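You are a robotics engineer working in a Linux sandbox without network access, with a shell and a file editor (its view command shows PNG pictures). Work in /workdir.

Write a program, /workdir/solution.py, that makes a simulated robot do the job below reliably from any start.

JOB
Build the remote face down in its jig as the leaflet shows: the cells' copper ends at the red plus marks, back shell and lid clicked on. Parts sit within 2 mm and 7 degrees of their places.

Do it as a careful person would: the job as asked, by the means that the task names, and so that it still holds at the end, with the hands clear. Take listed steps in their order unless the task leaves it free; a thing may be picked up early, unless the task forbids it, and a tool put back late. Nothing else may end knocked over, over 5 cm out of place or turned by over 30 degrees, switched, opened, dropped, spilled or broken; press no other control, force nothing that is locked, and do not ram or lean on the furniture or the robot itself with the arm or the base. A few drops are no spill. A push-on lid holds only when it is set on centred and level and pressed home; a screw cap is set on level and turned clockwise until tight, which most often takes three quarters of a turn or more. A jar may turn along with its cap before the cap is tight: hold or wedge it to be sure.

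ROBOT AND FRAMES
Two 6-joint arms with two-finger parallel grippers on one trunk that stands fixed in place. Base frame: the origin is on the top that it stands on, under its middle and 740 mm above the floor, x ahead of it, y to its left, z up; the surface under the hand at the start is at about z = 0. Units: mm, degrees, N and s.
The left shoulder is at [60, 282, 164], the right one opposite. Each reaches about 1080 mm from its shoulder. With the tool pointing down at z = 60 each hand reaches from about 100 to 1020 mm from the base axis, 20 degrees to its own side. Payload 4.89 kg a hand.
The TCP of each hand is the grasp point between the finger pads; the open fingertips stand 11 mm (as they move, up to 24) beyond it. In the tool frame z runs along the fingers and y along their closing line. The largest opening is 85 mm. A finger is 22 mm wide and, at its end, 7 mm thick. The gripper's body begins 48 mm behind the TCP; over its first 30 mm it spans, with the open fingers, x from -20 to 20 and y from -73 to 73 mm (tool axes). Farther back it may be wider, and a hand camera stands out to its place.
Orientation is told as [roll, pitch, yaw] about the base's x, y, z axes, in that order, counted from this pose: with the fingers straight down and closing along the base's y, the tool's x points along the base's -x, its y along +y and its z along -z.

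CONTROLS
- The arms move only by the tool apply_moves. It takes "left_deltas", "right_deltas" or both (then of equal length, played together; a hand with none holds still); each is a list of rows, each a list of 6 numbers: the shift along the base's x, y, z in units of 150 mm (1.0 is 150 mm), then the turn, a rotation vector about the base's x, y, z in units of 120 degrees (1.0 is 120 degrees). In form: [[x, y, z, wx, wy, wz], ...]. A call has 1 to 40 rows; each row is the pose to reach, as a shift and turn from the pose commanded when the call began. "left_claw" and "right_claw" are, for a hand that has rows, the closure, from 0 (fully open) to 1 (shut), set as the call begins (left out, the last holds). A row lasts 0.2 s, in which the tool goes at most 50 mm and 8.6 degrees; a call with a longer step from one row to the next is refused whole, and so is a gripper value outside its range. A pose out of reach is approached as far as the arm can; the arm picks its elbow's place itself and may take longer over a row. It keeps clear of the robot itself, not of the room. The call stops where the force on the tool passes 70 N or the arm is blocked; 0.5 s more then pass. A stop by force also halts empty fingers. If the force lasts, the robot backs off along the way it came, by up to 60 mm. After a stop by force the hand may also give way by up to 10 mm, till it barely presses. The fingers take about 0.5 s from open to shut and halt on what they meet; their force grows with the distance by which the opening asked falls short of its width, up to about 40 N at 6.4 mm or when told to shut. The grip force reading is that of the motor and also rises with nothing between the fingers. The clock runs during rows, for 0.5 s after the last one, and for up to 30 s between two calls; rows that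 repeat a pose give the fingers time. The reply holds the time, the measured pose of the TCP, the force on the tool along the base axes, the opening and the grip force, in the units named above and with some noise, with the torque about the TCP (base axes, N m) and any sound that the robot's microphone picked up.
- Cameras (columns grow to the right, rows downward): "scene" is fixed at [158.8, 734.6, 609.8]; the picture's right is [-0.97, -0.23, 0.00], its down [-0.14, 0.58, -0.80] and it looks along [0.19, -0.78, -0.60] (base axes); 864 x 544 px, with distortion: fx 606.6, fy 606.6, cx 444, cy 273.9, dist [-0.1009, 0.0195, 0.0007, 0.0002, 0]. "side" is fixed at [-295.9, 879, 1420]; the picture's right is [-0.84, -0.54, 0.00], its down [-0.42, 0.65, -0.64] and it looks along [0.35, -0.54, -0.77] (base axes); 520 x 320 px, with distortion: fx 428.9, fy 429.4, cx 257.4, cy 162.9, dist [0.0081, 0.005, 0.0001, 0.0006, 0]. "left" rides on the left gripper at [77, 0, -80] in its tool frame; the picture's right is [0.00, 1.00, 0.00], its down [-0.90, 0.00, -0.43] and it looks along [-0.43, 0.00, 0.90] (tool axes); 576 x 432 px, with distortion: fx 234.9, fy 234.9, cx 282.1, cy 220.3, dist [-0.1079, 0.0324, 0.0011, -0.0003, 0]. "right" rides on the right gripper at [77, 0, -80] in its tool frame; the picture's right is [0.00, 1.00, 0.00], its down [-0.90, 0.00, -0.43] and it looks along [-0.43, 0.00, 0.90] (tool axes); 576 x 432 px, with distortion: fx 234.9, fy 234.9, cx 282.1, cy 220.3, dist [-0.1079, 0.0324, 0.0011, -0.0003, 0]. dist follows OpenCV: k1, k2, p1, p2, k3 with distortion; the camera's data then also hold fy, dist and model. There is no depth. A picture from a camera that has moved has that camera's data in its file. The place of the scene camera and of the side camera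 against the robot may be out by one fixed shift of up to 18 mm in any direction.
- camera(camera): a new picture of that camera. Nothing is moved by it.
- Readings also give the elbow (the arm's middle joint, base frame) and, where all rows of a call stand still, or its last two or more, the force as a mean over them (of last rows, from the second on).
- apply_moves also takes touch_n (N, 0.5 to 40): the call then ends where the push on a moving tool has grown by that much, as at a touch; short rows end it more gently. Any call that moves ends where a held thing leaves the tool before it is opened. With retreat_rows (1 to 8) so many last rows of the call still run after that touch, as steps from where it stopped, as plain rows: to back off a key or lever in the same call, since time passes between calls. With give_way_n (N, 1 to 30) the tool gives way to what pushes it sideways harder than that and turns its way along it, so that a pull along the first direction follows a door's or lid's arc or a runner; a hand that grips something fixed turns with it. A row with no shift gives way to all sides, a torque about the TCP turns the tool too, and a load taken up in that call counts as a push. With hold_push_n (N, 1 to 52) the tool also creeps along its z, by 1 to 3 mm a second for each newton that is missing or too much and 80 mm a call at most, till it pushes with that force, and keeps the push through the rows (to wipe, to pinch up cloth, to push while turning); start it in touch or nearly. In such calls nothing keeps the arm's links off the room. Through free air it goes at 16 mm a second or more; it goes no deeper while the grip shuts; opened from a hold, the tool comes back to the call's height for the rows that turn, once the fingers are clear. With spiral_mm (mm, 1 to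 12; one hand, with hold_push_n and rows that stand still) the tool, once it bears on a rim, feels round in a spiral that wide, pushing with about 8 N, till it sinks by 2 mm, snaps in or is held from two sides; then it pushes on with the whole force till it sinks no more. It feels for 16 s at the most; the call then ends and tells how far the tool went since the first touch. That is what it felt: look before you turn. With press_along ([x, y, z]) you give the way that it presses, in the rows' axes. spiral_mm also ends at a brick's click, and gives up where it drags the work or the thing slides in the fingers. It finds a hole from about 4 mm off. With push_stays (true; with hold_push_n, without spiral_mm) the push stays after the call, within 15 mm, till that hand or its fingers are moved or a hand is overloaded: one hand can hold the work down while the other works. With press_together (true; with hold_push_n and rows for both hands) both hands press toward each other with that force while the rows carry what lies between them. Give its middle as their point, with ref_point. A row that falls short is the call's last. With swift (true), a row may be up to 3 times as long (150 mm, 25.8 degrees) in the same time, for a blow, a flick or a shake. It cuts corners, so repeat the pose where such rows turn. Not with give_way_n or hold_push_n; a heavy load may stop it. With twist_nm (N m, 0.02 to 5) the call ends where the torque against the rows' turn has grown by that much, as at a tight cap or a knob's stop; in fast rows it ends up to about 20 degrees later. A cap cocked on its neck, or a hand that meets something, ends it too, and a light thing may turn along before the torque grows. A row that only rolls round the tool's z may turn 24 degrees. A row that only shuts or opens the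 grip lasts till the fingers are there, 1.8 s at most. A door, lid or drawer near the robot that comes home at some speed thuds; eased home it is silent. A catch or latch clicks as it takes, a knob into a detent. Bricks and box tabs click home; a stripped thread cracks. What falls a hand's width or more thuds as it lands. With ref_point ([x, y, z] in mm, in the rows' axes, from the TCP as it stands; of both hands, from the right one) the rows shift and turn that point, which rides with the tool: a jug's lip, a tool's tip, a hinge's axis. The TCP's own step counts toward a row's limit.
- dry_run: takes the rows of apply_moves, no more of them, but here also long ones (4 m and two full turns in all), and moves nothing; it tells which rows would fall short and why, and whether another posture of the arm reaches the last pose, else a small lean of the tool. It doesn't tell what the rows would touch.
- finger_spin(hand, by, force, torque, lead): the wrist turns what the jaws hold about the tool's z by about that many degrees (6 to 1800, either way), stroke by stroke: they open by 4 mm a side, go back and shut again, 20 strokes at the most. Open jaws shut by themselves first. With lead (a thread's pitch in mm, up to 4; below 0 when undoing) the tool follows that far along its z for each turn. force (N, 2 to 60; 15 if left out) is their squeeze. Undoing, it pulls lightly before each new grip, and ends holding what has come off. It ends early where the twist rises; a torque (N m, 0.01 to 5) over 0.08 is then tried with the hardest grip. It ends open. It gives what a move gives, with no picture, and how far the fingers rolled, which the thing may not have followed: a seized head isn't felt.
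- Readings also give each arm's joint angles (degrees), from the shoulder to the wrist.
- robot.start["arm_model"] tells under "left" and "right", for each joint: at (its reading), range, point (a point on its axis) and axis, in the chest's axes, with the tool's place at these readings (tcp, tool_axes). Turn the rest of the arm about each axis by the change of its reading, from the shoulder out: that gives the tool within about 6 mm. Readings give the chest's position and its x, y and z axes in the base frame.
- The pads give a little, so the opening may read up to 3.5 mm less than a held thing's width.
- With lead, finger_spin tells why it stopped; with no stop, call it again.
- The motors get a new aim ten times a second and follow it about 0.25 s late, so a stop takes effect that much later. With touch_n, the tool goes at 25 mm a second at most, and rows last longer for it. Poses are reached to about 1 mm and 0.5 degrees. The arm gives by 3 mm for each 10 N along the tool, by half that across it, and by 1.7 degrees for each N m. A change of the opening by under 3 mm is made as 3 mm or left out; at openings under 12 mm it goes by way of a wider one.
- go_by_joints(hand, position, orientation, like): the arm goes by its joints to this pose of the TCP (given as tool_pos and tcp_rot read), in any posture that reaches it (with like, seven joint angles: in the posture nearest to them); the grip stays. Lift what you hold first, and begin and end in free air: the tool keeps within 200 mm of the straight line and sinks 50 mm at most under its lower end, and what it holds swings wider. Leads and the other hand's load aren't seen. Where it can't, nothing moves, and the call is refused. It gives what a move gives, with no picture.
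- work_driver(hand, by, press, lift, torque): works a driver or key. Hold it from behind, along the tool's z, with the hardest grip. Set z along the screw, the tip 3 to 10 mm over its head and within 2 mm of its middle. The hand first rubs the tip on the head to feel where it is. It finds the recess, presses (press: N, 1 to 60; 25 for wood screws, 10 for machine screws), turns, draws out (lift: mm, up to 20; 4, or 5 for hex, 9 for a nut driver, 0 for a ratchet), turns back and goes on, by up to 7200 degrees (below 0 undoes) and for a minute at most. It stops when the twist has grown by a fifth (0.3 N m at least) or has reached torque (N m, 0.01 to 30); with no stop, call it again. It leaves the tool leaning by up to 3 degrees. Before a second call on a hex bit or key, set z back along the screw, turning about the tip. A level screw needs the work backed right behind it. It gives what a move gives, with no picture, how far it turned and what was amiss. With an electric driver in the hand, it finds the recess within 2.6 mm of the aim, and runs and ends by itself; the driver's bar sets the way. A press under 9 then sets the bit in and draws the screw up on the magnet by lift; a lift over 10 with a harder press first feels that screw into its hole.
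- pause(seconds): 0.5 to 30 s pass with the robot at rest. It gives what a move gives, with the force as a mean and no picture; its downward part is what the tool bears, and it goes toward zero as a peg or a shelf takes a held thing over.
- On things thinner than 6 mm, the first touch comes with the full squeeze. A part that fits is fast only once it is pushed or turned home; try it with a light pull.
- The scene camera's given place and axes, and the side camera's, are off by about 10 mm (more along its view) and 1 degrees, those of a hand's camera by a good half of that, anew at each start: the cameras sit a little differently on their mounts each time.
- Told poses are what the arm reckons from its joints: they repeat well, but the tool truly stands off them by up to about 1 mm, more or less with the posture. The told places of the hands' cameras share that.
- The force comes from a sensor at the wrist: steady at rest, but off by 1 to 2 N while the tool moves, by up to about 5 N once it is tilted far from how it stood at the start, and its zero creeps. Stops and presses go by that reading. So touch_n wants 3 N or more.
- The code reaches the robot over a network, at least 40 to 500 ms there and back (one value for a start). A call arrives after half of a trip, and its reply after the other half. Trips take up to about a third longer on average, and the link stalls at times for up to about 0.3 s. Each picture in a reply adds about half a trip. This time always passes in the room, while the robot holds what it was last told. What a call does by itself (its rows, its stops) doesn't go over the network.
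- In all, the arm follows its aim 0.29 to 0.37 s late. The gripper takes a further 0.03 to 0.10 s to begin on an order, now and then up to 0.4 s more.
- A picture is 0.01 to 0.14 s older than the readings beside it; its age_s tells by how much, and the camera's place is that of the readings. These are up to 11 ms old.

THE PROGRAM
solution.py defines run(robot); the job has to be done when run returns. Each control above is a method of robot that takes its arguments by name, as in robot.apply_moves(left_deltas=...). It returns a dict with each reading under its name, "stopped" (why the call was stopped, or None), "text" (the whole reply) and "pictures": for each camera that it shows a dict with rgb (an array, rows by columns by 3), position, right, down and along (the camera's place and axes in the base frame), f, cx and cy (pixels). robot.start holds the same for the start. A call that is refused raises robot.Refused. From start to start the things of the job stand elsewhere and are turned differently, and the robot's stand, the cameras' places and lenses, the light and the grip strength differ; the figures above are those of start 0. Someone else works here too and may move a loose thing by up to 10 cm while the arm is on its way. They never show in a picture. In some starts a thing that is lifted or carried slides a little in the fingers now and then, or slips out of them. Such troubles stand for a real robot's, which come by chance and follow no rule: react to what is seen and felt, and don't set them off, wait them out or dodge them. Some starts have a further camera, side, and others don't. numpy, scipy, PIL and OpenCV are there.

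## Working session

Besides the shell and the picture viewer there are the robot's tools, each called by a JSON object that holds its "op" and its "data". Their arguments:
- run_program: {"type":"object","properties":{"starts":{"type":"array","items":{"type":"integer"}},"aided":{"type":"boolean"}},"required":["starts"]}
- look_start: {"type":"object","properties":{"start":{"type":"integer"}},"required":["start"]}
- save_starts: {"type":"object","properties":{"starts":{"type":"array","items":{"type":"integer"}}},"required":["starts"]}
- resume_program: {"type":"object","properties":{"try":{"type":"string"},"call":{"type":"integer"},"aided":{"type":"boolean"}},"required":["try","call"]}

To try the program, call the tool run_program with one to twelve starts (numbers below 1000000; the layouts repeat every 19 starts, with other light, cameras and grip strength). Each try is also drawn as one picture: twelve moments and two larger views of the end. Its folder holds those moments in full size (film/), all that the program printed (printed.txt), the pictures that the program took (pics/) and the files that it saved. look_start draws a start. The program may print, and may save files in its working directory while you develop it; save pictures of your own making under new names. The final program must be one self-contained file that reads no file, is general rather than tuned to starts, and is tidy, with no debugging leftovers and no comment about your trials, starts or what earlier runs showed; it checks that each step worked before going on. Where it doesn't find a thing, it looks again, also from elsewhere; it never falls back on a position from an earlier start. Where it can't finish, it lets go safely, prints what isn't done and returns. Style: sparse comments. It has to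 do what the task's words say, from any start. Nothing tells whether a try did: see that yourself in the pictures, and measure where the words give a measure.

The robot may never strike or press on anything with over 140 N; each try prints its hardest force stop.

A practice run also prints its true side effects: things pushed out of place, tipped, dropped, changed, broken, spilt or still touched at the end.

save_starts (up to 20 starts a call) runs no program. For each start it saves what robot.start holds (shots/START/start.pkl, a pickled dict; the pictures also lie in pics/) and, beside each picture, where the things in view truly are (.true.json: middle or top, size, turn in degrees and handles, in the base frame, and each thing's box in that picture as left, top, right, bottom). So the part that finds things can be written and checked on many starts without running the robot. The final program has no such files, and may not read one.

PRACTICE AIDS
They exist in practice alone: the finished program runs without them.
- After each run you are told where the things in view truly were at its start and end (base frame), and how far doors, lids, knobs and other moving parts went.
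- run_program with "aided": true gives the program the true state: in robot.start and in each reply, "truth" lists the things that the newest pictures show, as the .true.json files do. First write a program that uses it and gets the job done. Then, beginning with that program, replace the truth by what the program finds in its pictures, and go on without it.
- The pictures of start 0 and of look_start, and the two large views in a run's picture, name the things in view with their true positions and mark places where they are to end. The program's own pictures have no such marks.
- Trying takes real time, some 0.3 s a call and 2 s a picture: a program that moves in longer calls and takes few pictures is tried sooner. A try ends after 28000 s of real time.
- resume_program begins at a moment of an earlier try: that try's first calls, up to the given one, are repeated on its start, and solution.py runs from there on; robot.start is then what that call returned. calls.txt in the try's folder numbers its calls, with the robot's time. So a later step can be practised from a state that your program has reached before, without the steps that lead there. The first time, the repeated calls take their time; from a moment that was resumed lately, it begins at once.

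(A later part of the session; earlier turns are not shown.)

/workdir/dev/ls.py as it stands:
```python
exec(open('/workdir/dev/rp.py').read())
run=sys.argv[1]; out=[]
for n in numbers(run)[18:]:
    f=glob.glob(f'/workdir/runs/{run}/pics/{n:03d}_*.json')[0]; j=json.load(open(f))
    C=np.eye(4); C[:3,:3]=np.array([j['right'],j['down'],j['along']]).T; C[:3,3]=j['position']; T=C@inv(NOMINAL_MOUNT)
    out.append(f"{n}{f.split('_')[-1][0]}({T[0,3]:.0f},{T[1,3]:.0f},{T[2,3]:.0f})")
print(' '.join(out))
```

View /workdir/tmp/m.png

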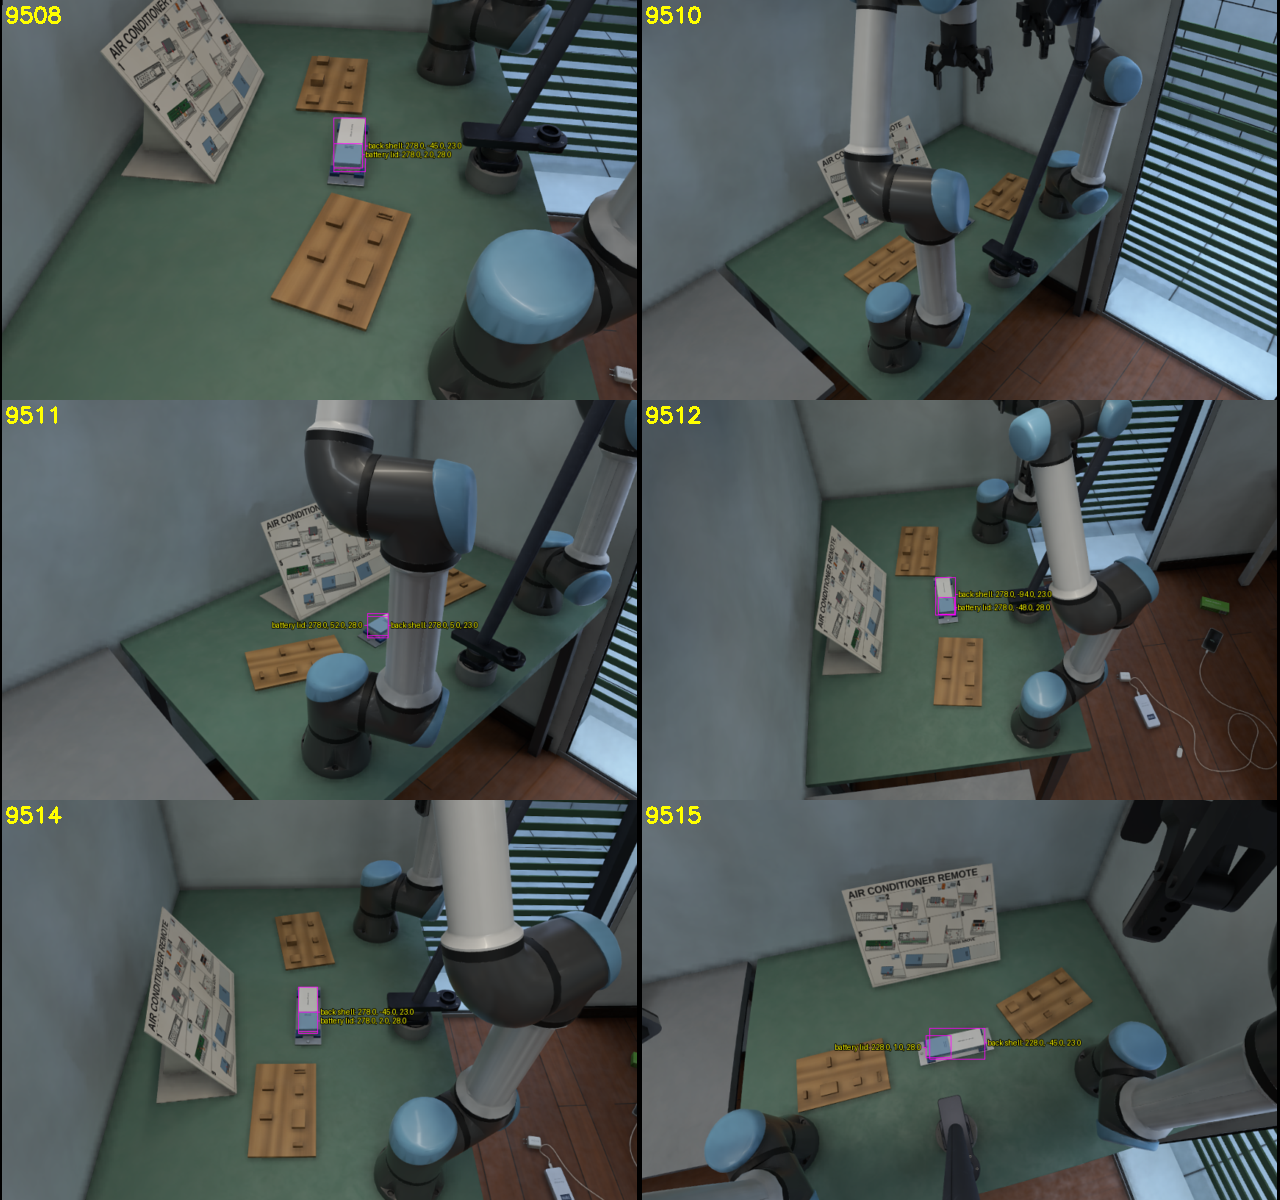

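```bash
cd /workdir; for r in 046_start9501 046_start9503 046_start9505 046_start9506 047_start9508 047_start9510 047_start9511 047_start9512 047_start9514 047_start9515; do echo "## $r"; python dev/ls.py $r; done
```

```text
## 046_start9501
76r(188,226,71) 79r(188,226,61) 85r(189,225,58) 87r(276,-91,47) 99r(277,-90,72) 103r(215,369,71) 106r(216,369,60) 111r(217,368,62) 114r(277,-51,47) 125r(277,-51,72) 129r(203,301,71) 132r(203,302,60) 137r(203,300,60) 140r(277,-15,46) 151r(278,-14,72) 155r(281,341,71) 157r(281,341,61) 163r(281,340,65) 165r(276,-120,54) 176r(276,-119,72) 181r(268,240,71) 183r(267,240,62) 188r(267,240,62) 191r(278,-48,55) 201r(277,-48,71) 206r(318,-264,72) 208r(318,-264,61) 214r(318,-263,65) 216r(277,-51,57) 233r(276,-51,72) 237r(485,-365,72) 240r(484,-365,61) 245r(485,-363,64) 247r(277,23,62) 258r(277,22,71) 259r(277,22,71) 265l(226,-353,71) 267l(226,-353,60) 272l(226,-353,60) 274l(287,-1,65) 285l(287,-1,71) 286l(287,-0,71) 290l(241,-269,70) 292l(242,-269,61) 298l(240,-270,61) 301l(268,-1,66) 312l(268,-0,70) 317r(459,-446,71) 319r(459,-447,58) 325r(460,-446,62) 327r(278,1,60) 340r(276,-0,72)
## 046_start9503
75r(188,248,71) 77r(188,248,60) 83r(188,247,58) 86r(278,10,48) 97r(278,10,71) 106r(192,390,72) 109r(193,389,62) 114r(193,390,65) 122r(234,217,71) 126r(234,218,72) 129r(220,257,60) 135r(221,257,62) 137r(278,46,49) 149r(278,51,71) 153r(187,324,72) 155r(187,325,60) 161r(187,325,60) 169r(235,199,71) 172r(235,200,72) 176r(212,279,61) 182r(212,281,63) 184r(278,86,46) 195r(278,87,72) 199r(419,366,72) 201r(419,367,60) 207r(419,367,64) 209r(277,-19,54) 220r(278,-19,72) 225r(262,279,71) 227r(263,279,61) 232r(263,279,63) 235r(278,53,57) 245r(278,53,72) 249r(443,-256,71) 252r(448,-254,65) 257r(443,-256,69) 260r(278,49,58) 275r(278,50,72) 279r(389,-12,71) 281r(388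,-14,61) 286r(391,-11,64) 289r(279,123,64) 299r(278,122,72) 300r(278,122,72) 304r(302,-195,71) 307r(303,-195,61) 312r(303,-194,62) 314r(287,99,66) 325r(288,99,71) 326r(288,99,71) 330r(302,-281,71) 332r(303,-280,61) 337r(303,-281,62) 341r(269,99,67) 351r(269,99,72) 356r(434,-403,71) 360r(448,-405,58) 365r(447,-404,63) 367r(278,101,60) 380r(278,102,71)
## 046_start9505
75r(203,314,71) 77r(203,314,61) 83r(203,314,58) 86r(279,9,47) 97r(278,10,71) 102r(277,440,72) 104r(277,440,60) 110r(276,440,62) 113r(279,49,47) 124r(279,50,72) 128r(241,381,71) 131r(243,381,60) 136r(242,380,60) 139r(279,85,47) 150r(279,86,71) 156r(166,-11,71) 159r(166,-11,61) 165r(167,-12,65) 167r(279,-18,54) 178r(278,-19,72) 183r(283,302,71) 185r(283,302,61) 191r(283,302,63) 193r(278,53,56) 204r(278,53,72) 208r(255,-173,71) 210r(255,-174,61) 216r(254,-174,64) 218r(279,51,57) 233r(278,50,72) 238r(370,-202,72) 240r(370,-203,60) 245r(371,-202,63) 248r(279,124,63) 258r(279,123,71) 259r(279,123,71) 265l(177,-178,71) 267l(176,-179,60) 272l(176,-179,61) 275l(287,99,65) 285l(288,98,70) 286l(288,98,70) 290l(159,-261,71) 294l(166,-269,60) 297l(160,-263,60) 302l(160,-262,61) 306l(269,97,65) 316l(270,99,70) 320l(503,-162,71) 322l(502,-163,57) 328l(502,-161,62) 331l(278,100,60) 344l(278,100,71)
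## 046_start9506
70l(147,183,71) 73l(147,183,59) 79l(146,182,57) 82l(229,-88,46) 93l(228,-89,71) 102r(178,315,71) 105r(178,315,61) 110r(178,317,62) 113r(228,-49,47) 124r(227,-50,71) 130r(164,257,71) 132r(164,256,60) 138r(164,257,60) 140r(228,-14,47) 151r(228,-13,71) 155r(425,106,72) 158r(425,105,61) 163r(424,106,64) 166r(227,-119,55) 177r(227,-119,72) 181r(227,194,71) 183r(227,194,61) 189r(226,194,62) 191r(227,-47,56) 202r(228,-47,72) 206r(446,-365,72) 209r(447,-365,58) 214r(446,-365,65) 217r(228,-50,57) 232r(227,-50,72) 236r(354,89,71) 238r(354,90,61) 244r(354,90,64) 246r(229,24,65) 257r(228,23,71) 258r(228,23,71) 267l(234,-271,70) 269l(234,-271,60) 275l(233,-271,62) 277l(238,-0,65) 288l(238,0,71) 289l(238,0,71) 293l(222,-355,70) 295l(224,-355,60) 300l(221,-355,61) 304l(219,-1,64) 314l(219,0,71) 320r(403,-477,72) 322r(403,-477,58) 327r(402,-476,62) 330r(228,2,60) 344r(227,2,72)
## 047_start9508
70l(217,197,71) 73l(216,197,59) 79l(217,197,57) 82l(278,-89,46) 93l(278,-89,71) 99r(254,337,71) 102r(254,338,61) 107r(254,338,62) 110r(278,-50,48) 121r(277,-49,71) 125r(236,271,72) 128r(237,271,59) 133r(236,271,60) 136r(277,-14,46) 147r(277,-14,71) 151r(341,-27,71) 154r(342,-28,61) 159r(341,-27,64) 162r(278,-119,54) 173r(277,-119,72) 177r(297,206,71) 179r(296,206,61) 185r(297,207,62) 187r(277,-46,55) 198r(278,-46,72) 202r(328,-165,71) 205r(327,-163,63) 210r(328,-166,66) 212r(278,-50,57) 230r(277,-50,71) 234r(445,-117,71) 236r(444,-117,61) 242r(445,-117,63) 244r(277,23,62) 255r(277,24,72) 256r(277,24,72) 260r(301,-296,71) 262r(302,-295,61) 268r(303,-295,62) 270r(287,-1,65) 280r(287,-1,72) 281r(287,-1,72) 286r(301,-380,71) 288r(302,-380,61) 293r(302,-380,62) 297r(269,-2,66) 307r(268,-1,71) 311r(461,-319,72) 315r(461,-319,58) 320r(462,-320,62) 322r(278,2,59) 335r(277,2,71)
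## 047_start9510
71l(284,168,70) 74l(283,167,60) 80l(284,166,57) 83l(278,-89,46) 94l(279,-89,70) 99l(282,312,71) 101l(284,314,60) 107l(283,313,61) 110l(278,-51,45) 121l(279,-50,70) 126l(282,245,71) 128l(284,244,59) 134l(283,244,59) 136l(279,-13,46) 147l(278,-13,70) 151l(208,-51,71) 154l(208,-50,60) 159l(208,-49,64) 163l(279,-119,52) 174l(279,-119,71) 178l(358,198,71) 180l(358,198,61) 186l(358,197,61) 188l(279,-46,54) 199l(278,-46,71) 203l(275,-304,71) 206l(276,-303,60) 212l(276,-303,65) 214l(279,-50,56) 229l(279,-50,71) 233l(396,-264,70) 235l(396,-264,60) 241l(397,-263,63) 243l(278,24,62) 254l(279,24,71) 255l(279,24,71) 259l(203,-334,70) 262l(212,-337,61) 266l(204,-333,60) 271l(204,-333,60) 273l(288,-1,66) 284l(289,-0,70) 285l(289,-0,70) 291l(228,-411,73) 299l(229,-414,72) 306l(220,-415,75) 311l(214,-404,62) 316l(213,-403,61) 319l(270,-16,64) 330l(269,-1,71) 335r(565,-414,72) 338r(565,-414,58) 343r(566,-413,63) 345r(278,1,61) 358r(277,1,72)
## 047_start9511
72l(291,278,71) 75l(290,278,59) 81l(290,278,58) 89l(350,68,70) 93l(349,67,70) 97l(343,105,60) 103l(343,104,57) 105l(277,-38,46) 117l(277,-38,70) 123l(350,411,71) 125l(351,411,61) 131l(351,410,61) 133l(277,0,46) 144l(277,2,71) 149l(322,347,70) 151l(322,348,59) 157l(322,347,59) 159l(277,38,46) 170l(277,38,70) 174l(165,55,71) 176l(165,55,60) 182l(166,56,64) 184l(276,-68,52) 195l(277,-68,71) 200l(371,275,70) 202l(370,274,61) 208l(371,274,61) 210l(278,4,54) 221l(277,4,70) 225l(350,-223,71) 227l(348,-223,60) 233l(349,-223,64) 235l(277,1,56) 252l(277,2,72) 258l(434,-150,70) 260l(434,-150,59) 265l(433,-149,63) 267l(277,74,62) 278l(277,74,70) 279l(277,74,70) 283l(271,-235,71) 286l(278,-240,60) 290l(271,-235,60) 295l(271,-235,60) 297l(286,50,64) 308l(287,50,71) 309l(287,50,70) 313l(263,-320,70) 315l(264,-319,60) 321l(263,-320,61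) 324l(268,50,66) 334l(268,50,71) 340r(548,-307,71) 342r(549,-308,58) 347r(548,-308,63) 351r(279,51,61) 363r(278,52,72)
## 047_start9512
72l(224,168,71) 75l(224,168,60) 81l(223,166,57) 83l(277,-140,47) 95l(278,-138,71) 101r(247,312,71) 104r(248,312,61) 109r(248,311,62) 112r(277,-100,47) 123r(277,-100,72) 127r(235,244,71) 130r(236,244,60) 135r(236,243,60) 138r(278,-64,46) 149r(277,-64,72) 153r(338,52,71) 156r(338,53,61) 162r(338,53,59) 164r(375,-20,91) 168l(375,50,127) 170l(376,33,111) 179l(375,50,127) 183l(278,-167,53) 193l(277,-168,70) 198l(302,185,71) 200l(303,185,60) 206l(302,185,61) 208l(278,-95,54) 219l(278,-96,71) 223l(405,-314,70) 225l(404,-315,60) 231l(404,-314,64) 233l(278,-99,56) 250l(278,-99,70) 255l(169,-269,71) 257l(169,-269,60) 263l(169,-269,63) 265l(278,-26,62) 275l(278,-26,71) 276l(278,-26,71) 281l(326,-322,71) 284l(331,-327,60) 287l(326,-322,60) 292l(326,-323,61) 295l(287,-50,66) 305l(287,-50,71) 306l(287,-50,70) 310l(314,-406,70) 312l(314,-407,60) 318l(314,-406,61) 321l(268,-50,66) 332l(269,-49,71) 337r(379,-580,71) 339r(379,-578,58) 345r(379,-579,62) 347r(277,-48,61) 360r(277,-48,72)
## 047_start9514
70l(298,206,71) 73l(298,207,60) 79l(298,207,57) 82l(278,-88,47) 93l(278,-89,70) 98l(299,352,71) 100l(299,353,60) 106l(299,353,61) 109l(278,-49,45) 120l(278,-48,71) 124l(297,284,71) 127l(298,283,59) 132l(298,283,60) 135l(278,-13,46) 146l(278,-13,71) 150l(341,87,71) 153l(340,87,59) 158l(341,86,63) 161l(278,-118,52) 172l(278,-118,71) 176l(372,237,70) 178l(374,236,61) 184l(373,236,61) 186l(278,-46,54) 197l(278,-46,71) 202l(297,-216,71) 204l(298,-209,65) 210l(298,-216,68) 212l(278,-49,55) 227l(278,-49,71) 231l(480,-336,70) 234l(481,-337,60) 239l(482,-338,62) 242l(279,24,63) 252l(278,24,72) 253l(278,24,72) 257l(274,-434,70) 260l(274,-433,60) 265l(273,-434,61) 267l(287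,-1,65) 278l(288,-0,71) 279l(288,-0,71) 283l(259,-349,70) 286l(265,-354,60) 290l(258,-350,60) 295l(258,-350,61) 297l(270,0,65) 308l(269,0,71) 313r(399,-425,72) 315r(399,-425,60) 321r(399,-425,71) 323r(278,1,61) 336r(278,1,72)
## 047_start9515
71r(186,232,72) 74r(186,233,60) 80r(185,232,57) 82r(227,-90,48) 94r(228,-90,72) 120r(186,373,72) 126r(184,364,76) 136r(186,373,63) 142r(185,375,65) 145r(234,-54,50) 156r(227,-50,72) 160r(182,310,72) 162r(183,309,60) 168r(182,309,59) 171r(228,-14,47) 182r(228,-13,72) 186r(318,-170,71) 188r(318,-170,61) 194r(318,-170,65) 197r(229,-118,53) 208r(227,-118,72) 212r(260,266,71) 215r(260,267,61) 220r(258,266,62) 223r(228,-46,56) 233r(228,-47,72) 238r(323,-288,71) 240r(323,-288,61) 245r(323,-287,65) 248r(228,-50,56) 265r(226,-50,72) 269r(435,-33,72) 271r(435,-33,61) 277r(435,-33,63) 279r(228,24,64) 290r(228,24,71) 291r(228,24,71) 296l(259,-332,71) 299l(267,-335,61) 303l(259,-333,60) 308l(259,-332,60) 310l(239,-2,66) 321l(239,-2,70) 322l(239,-2,70) 326l(286,-413,71) 328l(287,-412,59) 334l(287,-413,61) 336l(219,-2,66) 346l(219,-1,71) 352r(410,-456,72) 354r(415,-459,61) 359r(409,-455,67) 363r(228,1,60) 375r(227,2,72)
```

```bash
cd /workdir; python - <<'E'
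import cv2,numpy as np,glob
R={'046_start9501':(176,312,340),'046_start9503':(220,351,380),'046_start9505':(178,316,344),'046_start9506':(177,314,344),'047_start9508':(173,307,335),
   '047_start9510':(174,330,358),'047_start9511':(195,334,363),'047_start9512':(193,332,360),'047_start9514':(172,308,336),'047_start9515':(208,346,375)}
def pic(r,n,box=None,size=(384,288)):
    im=cv2.imread(glob.glob(f'runs/{r}/pics/{n:03d}_*.png')[0])
    if box: im=im[box[1]:box[3],box[0]:box[2]]
    im=cv2.resize(np.clip(im*(240/np.percentile(im,99.5)),0,255).astype(np.uint8),size,interpolation=cv2.INTER_CUBIC); cv2.putText(im,f'{r[-4:]} {n}',(4,18),0,0.6,(0,255,255),2); return im
def sheet(ims,n,out):
    while len(ims)%n: ims.append(ims[0]*0)
    cv2.imwrite(out,np.vstack([np.hstack(ims[i:i+n]) for i in range(0,len(ims),n)]))
sheet([pic(r,n[0],(70,20,510,350),(440,330)) for r,n in R.items()],4,'tmp/m1.png')
sheet([pic(r,n[1],(170,130,410,310),(440,330)) for r,n in R.items()]+[pic('047_start9510',358,(120,90,460,345),(440,330))],4,'tmp/m2.png')
sheet([pic(r,n,None,(440,330)) for r,n in (('046_start9503',114),('046_start9503',122),('046_start9503',161),('046_start9503',169),('047_start9511',81),('047_start9511',89),('047_start9510',291),('047_start9515',120))],4,'tmp/m3.png')
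E
```

```text
(no output)
```

View /workdir/tmp/m1.png

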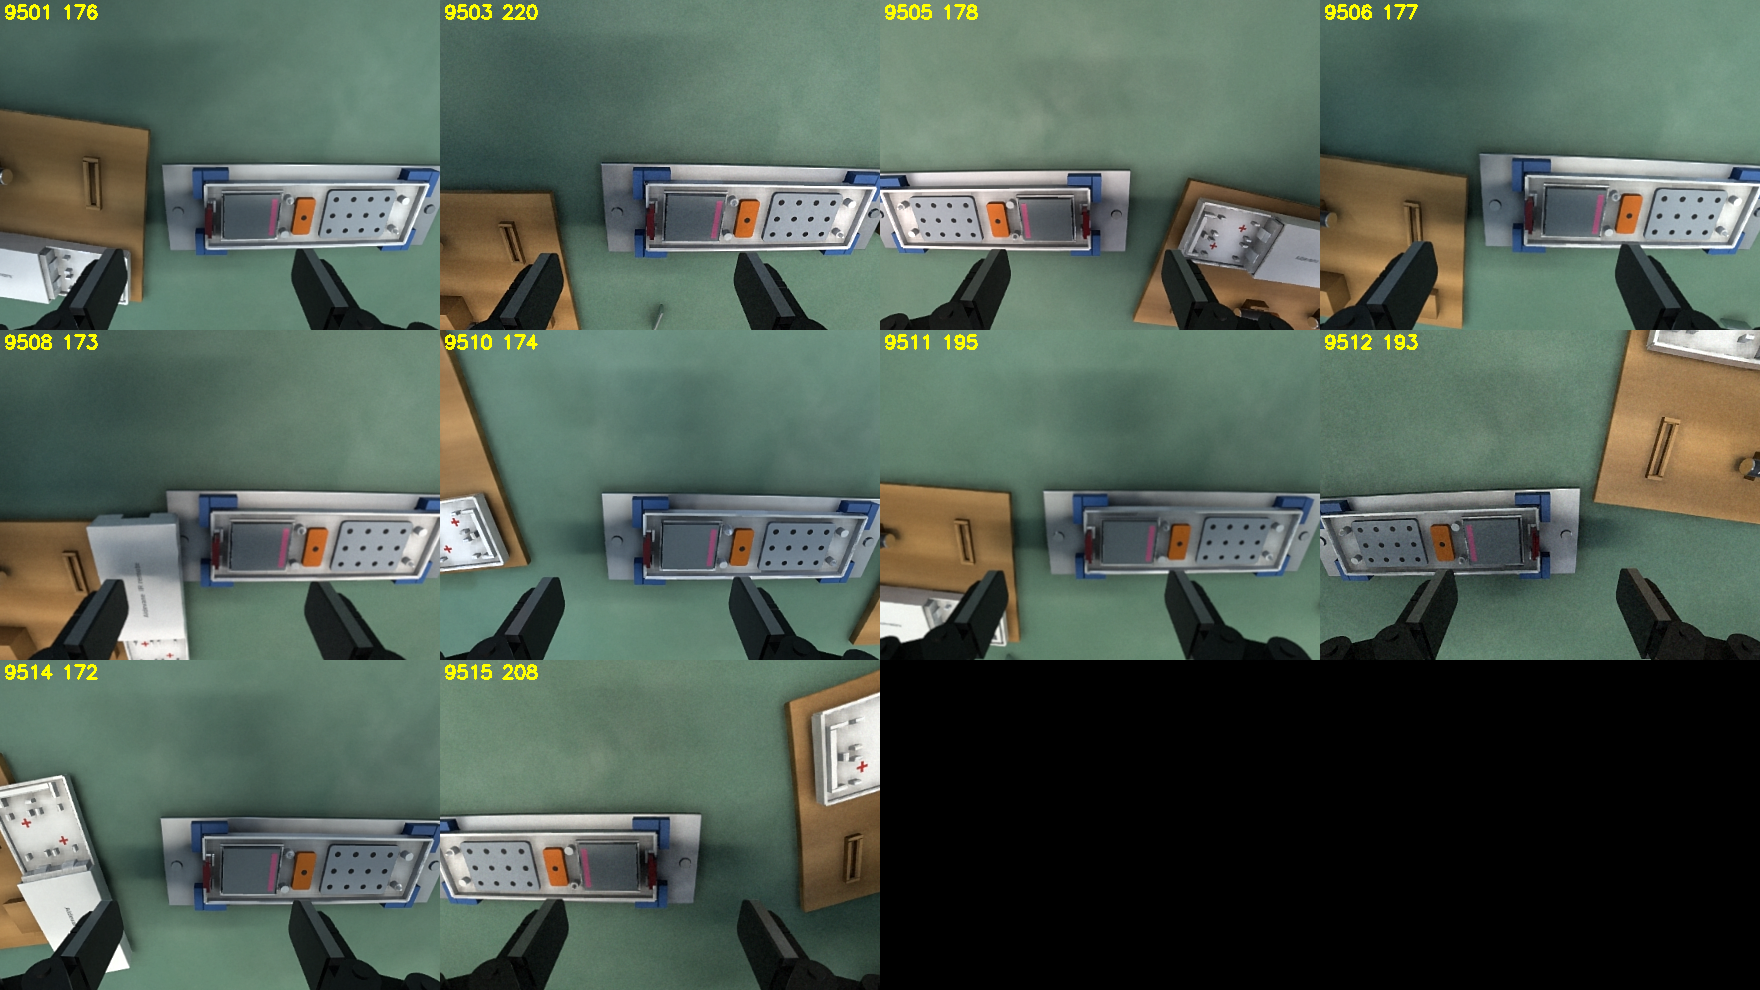

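View /workdir/tmp/m2.png

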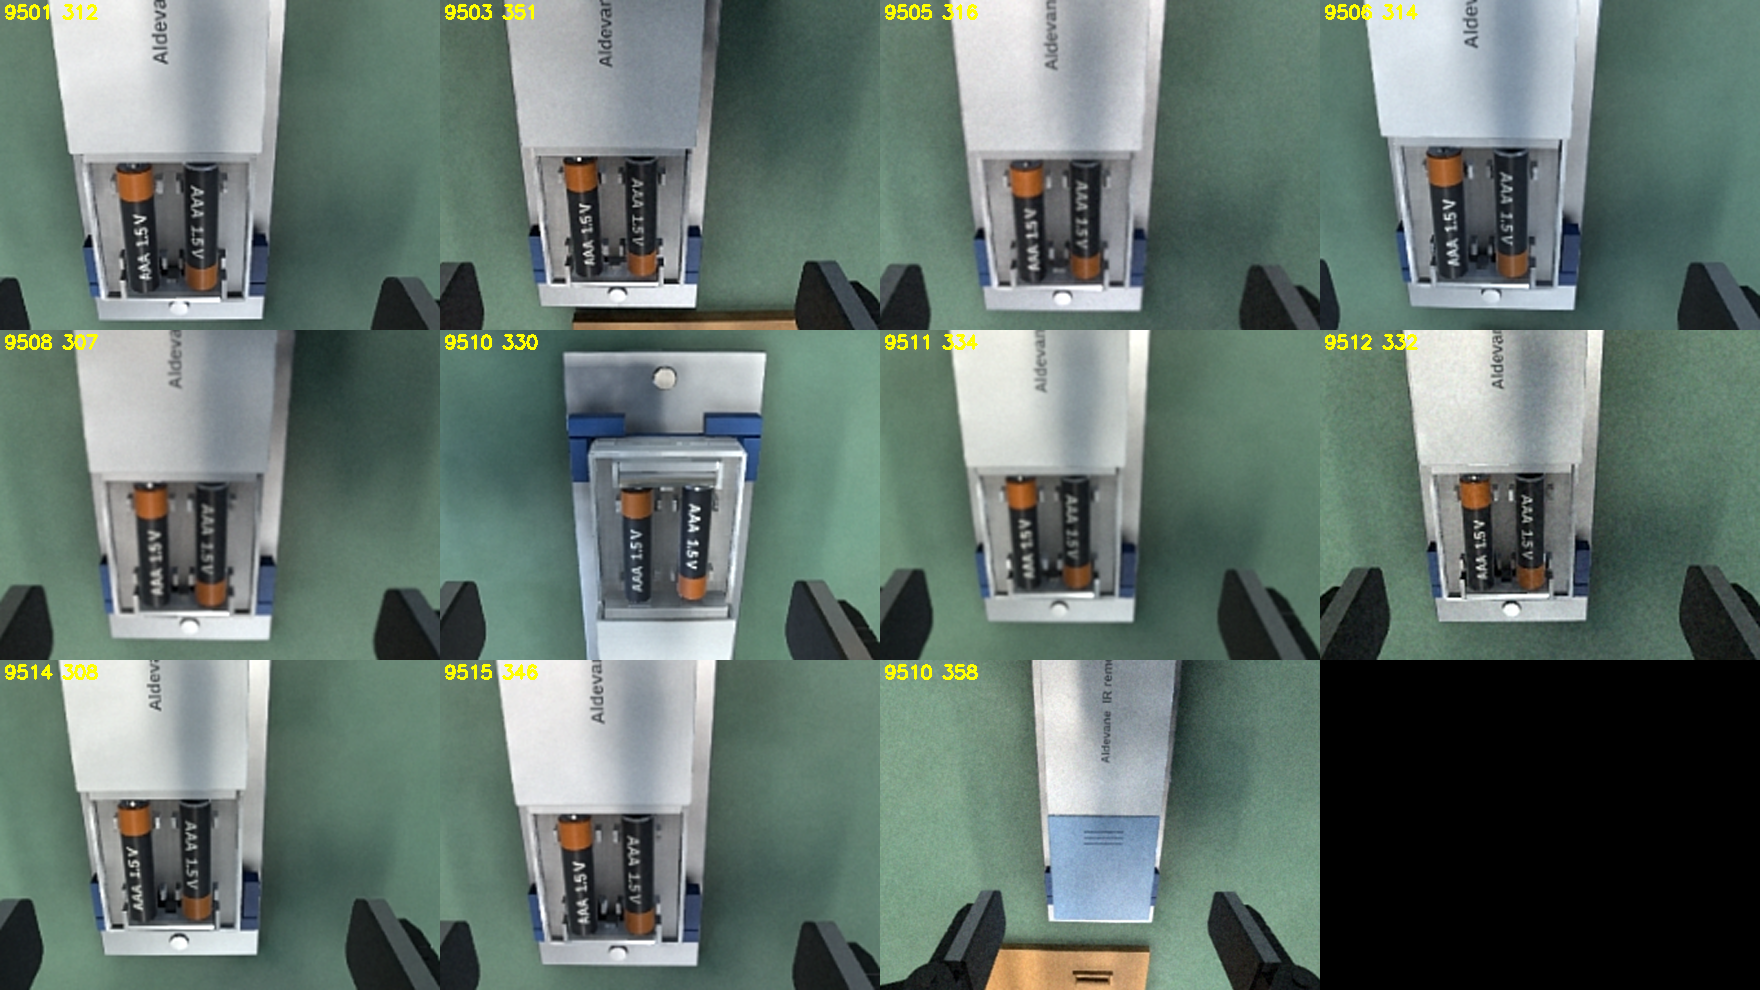

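View /workdir/tmp/m3.png

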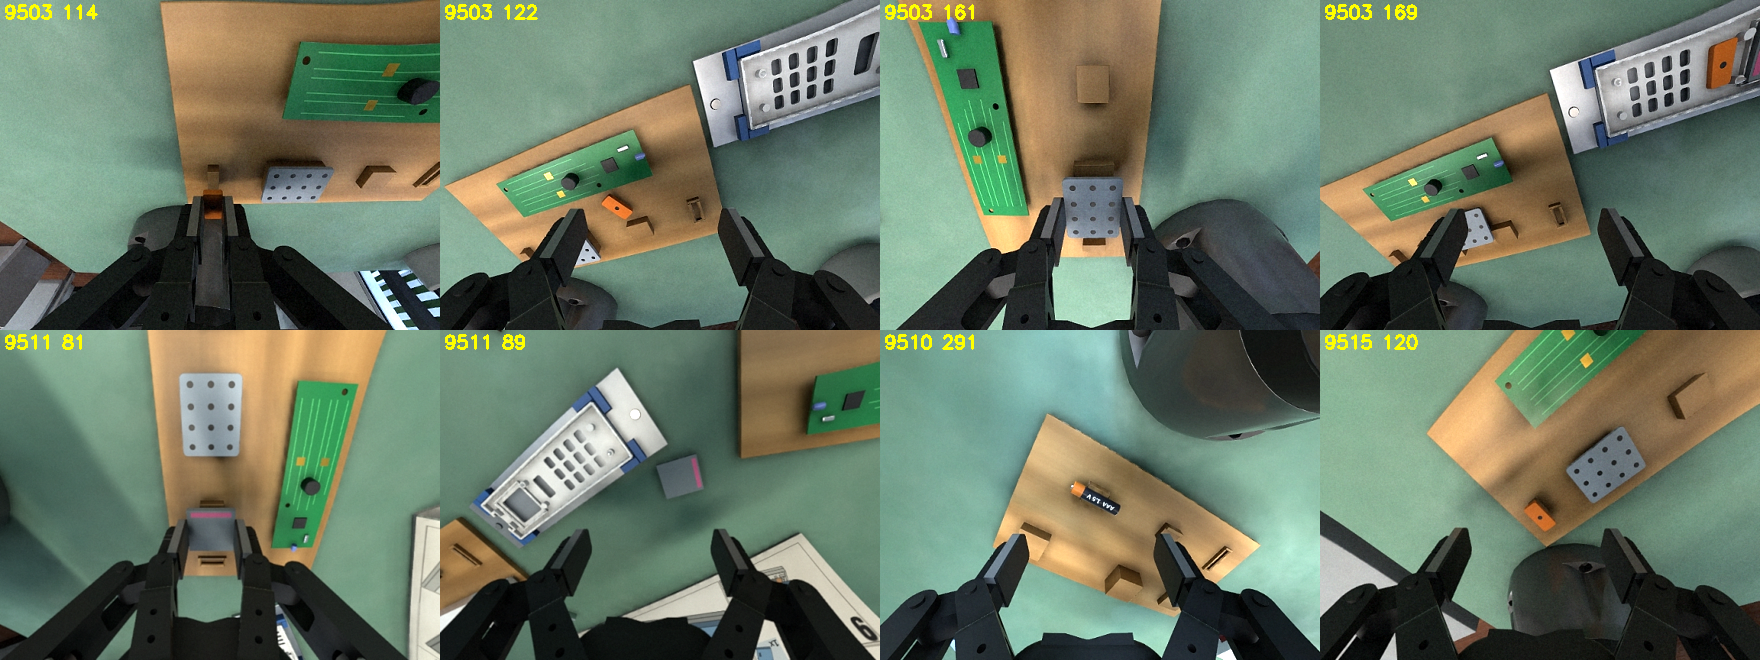

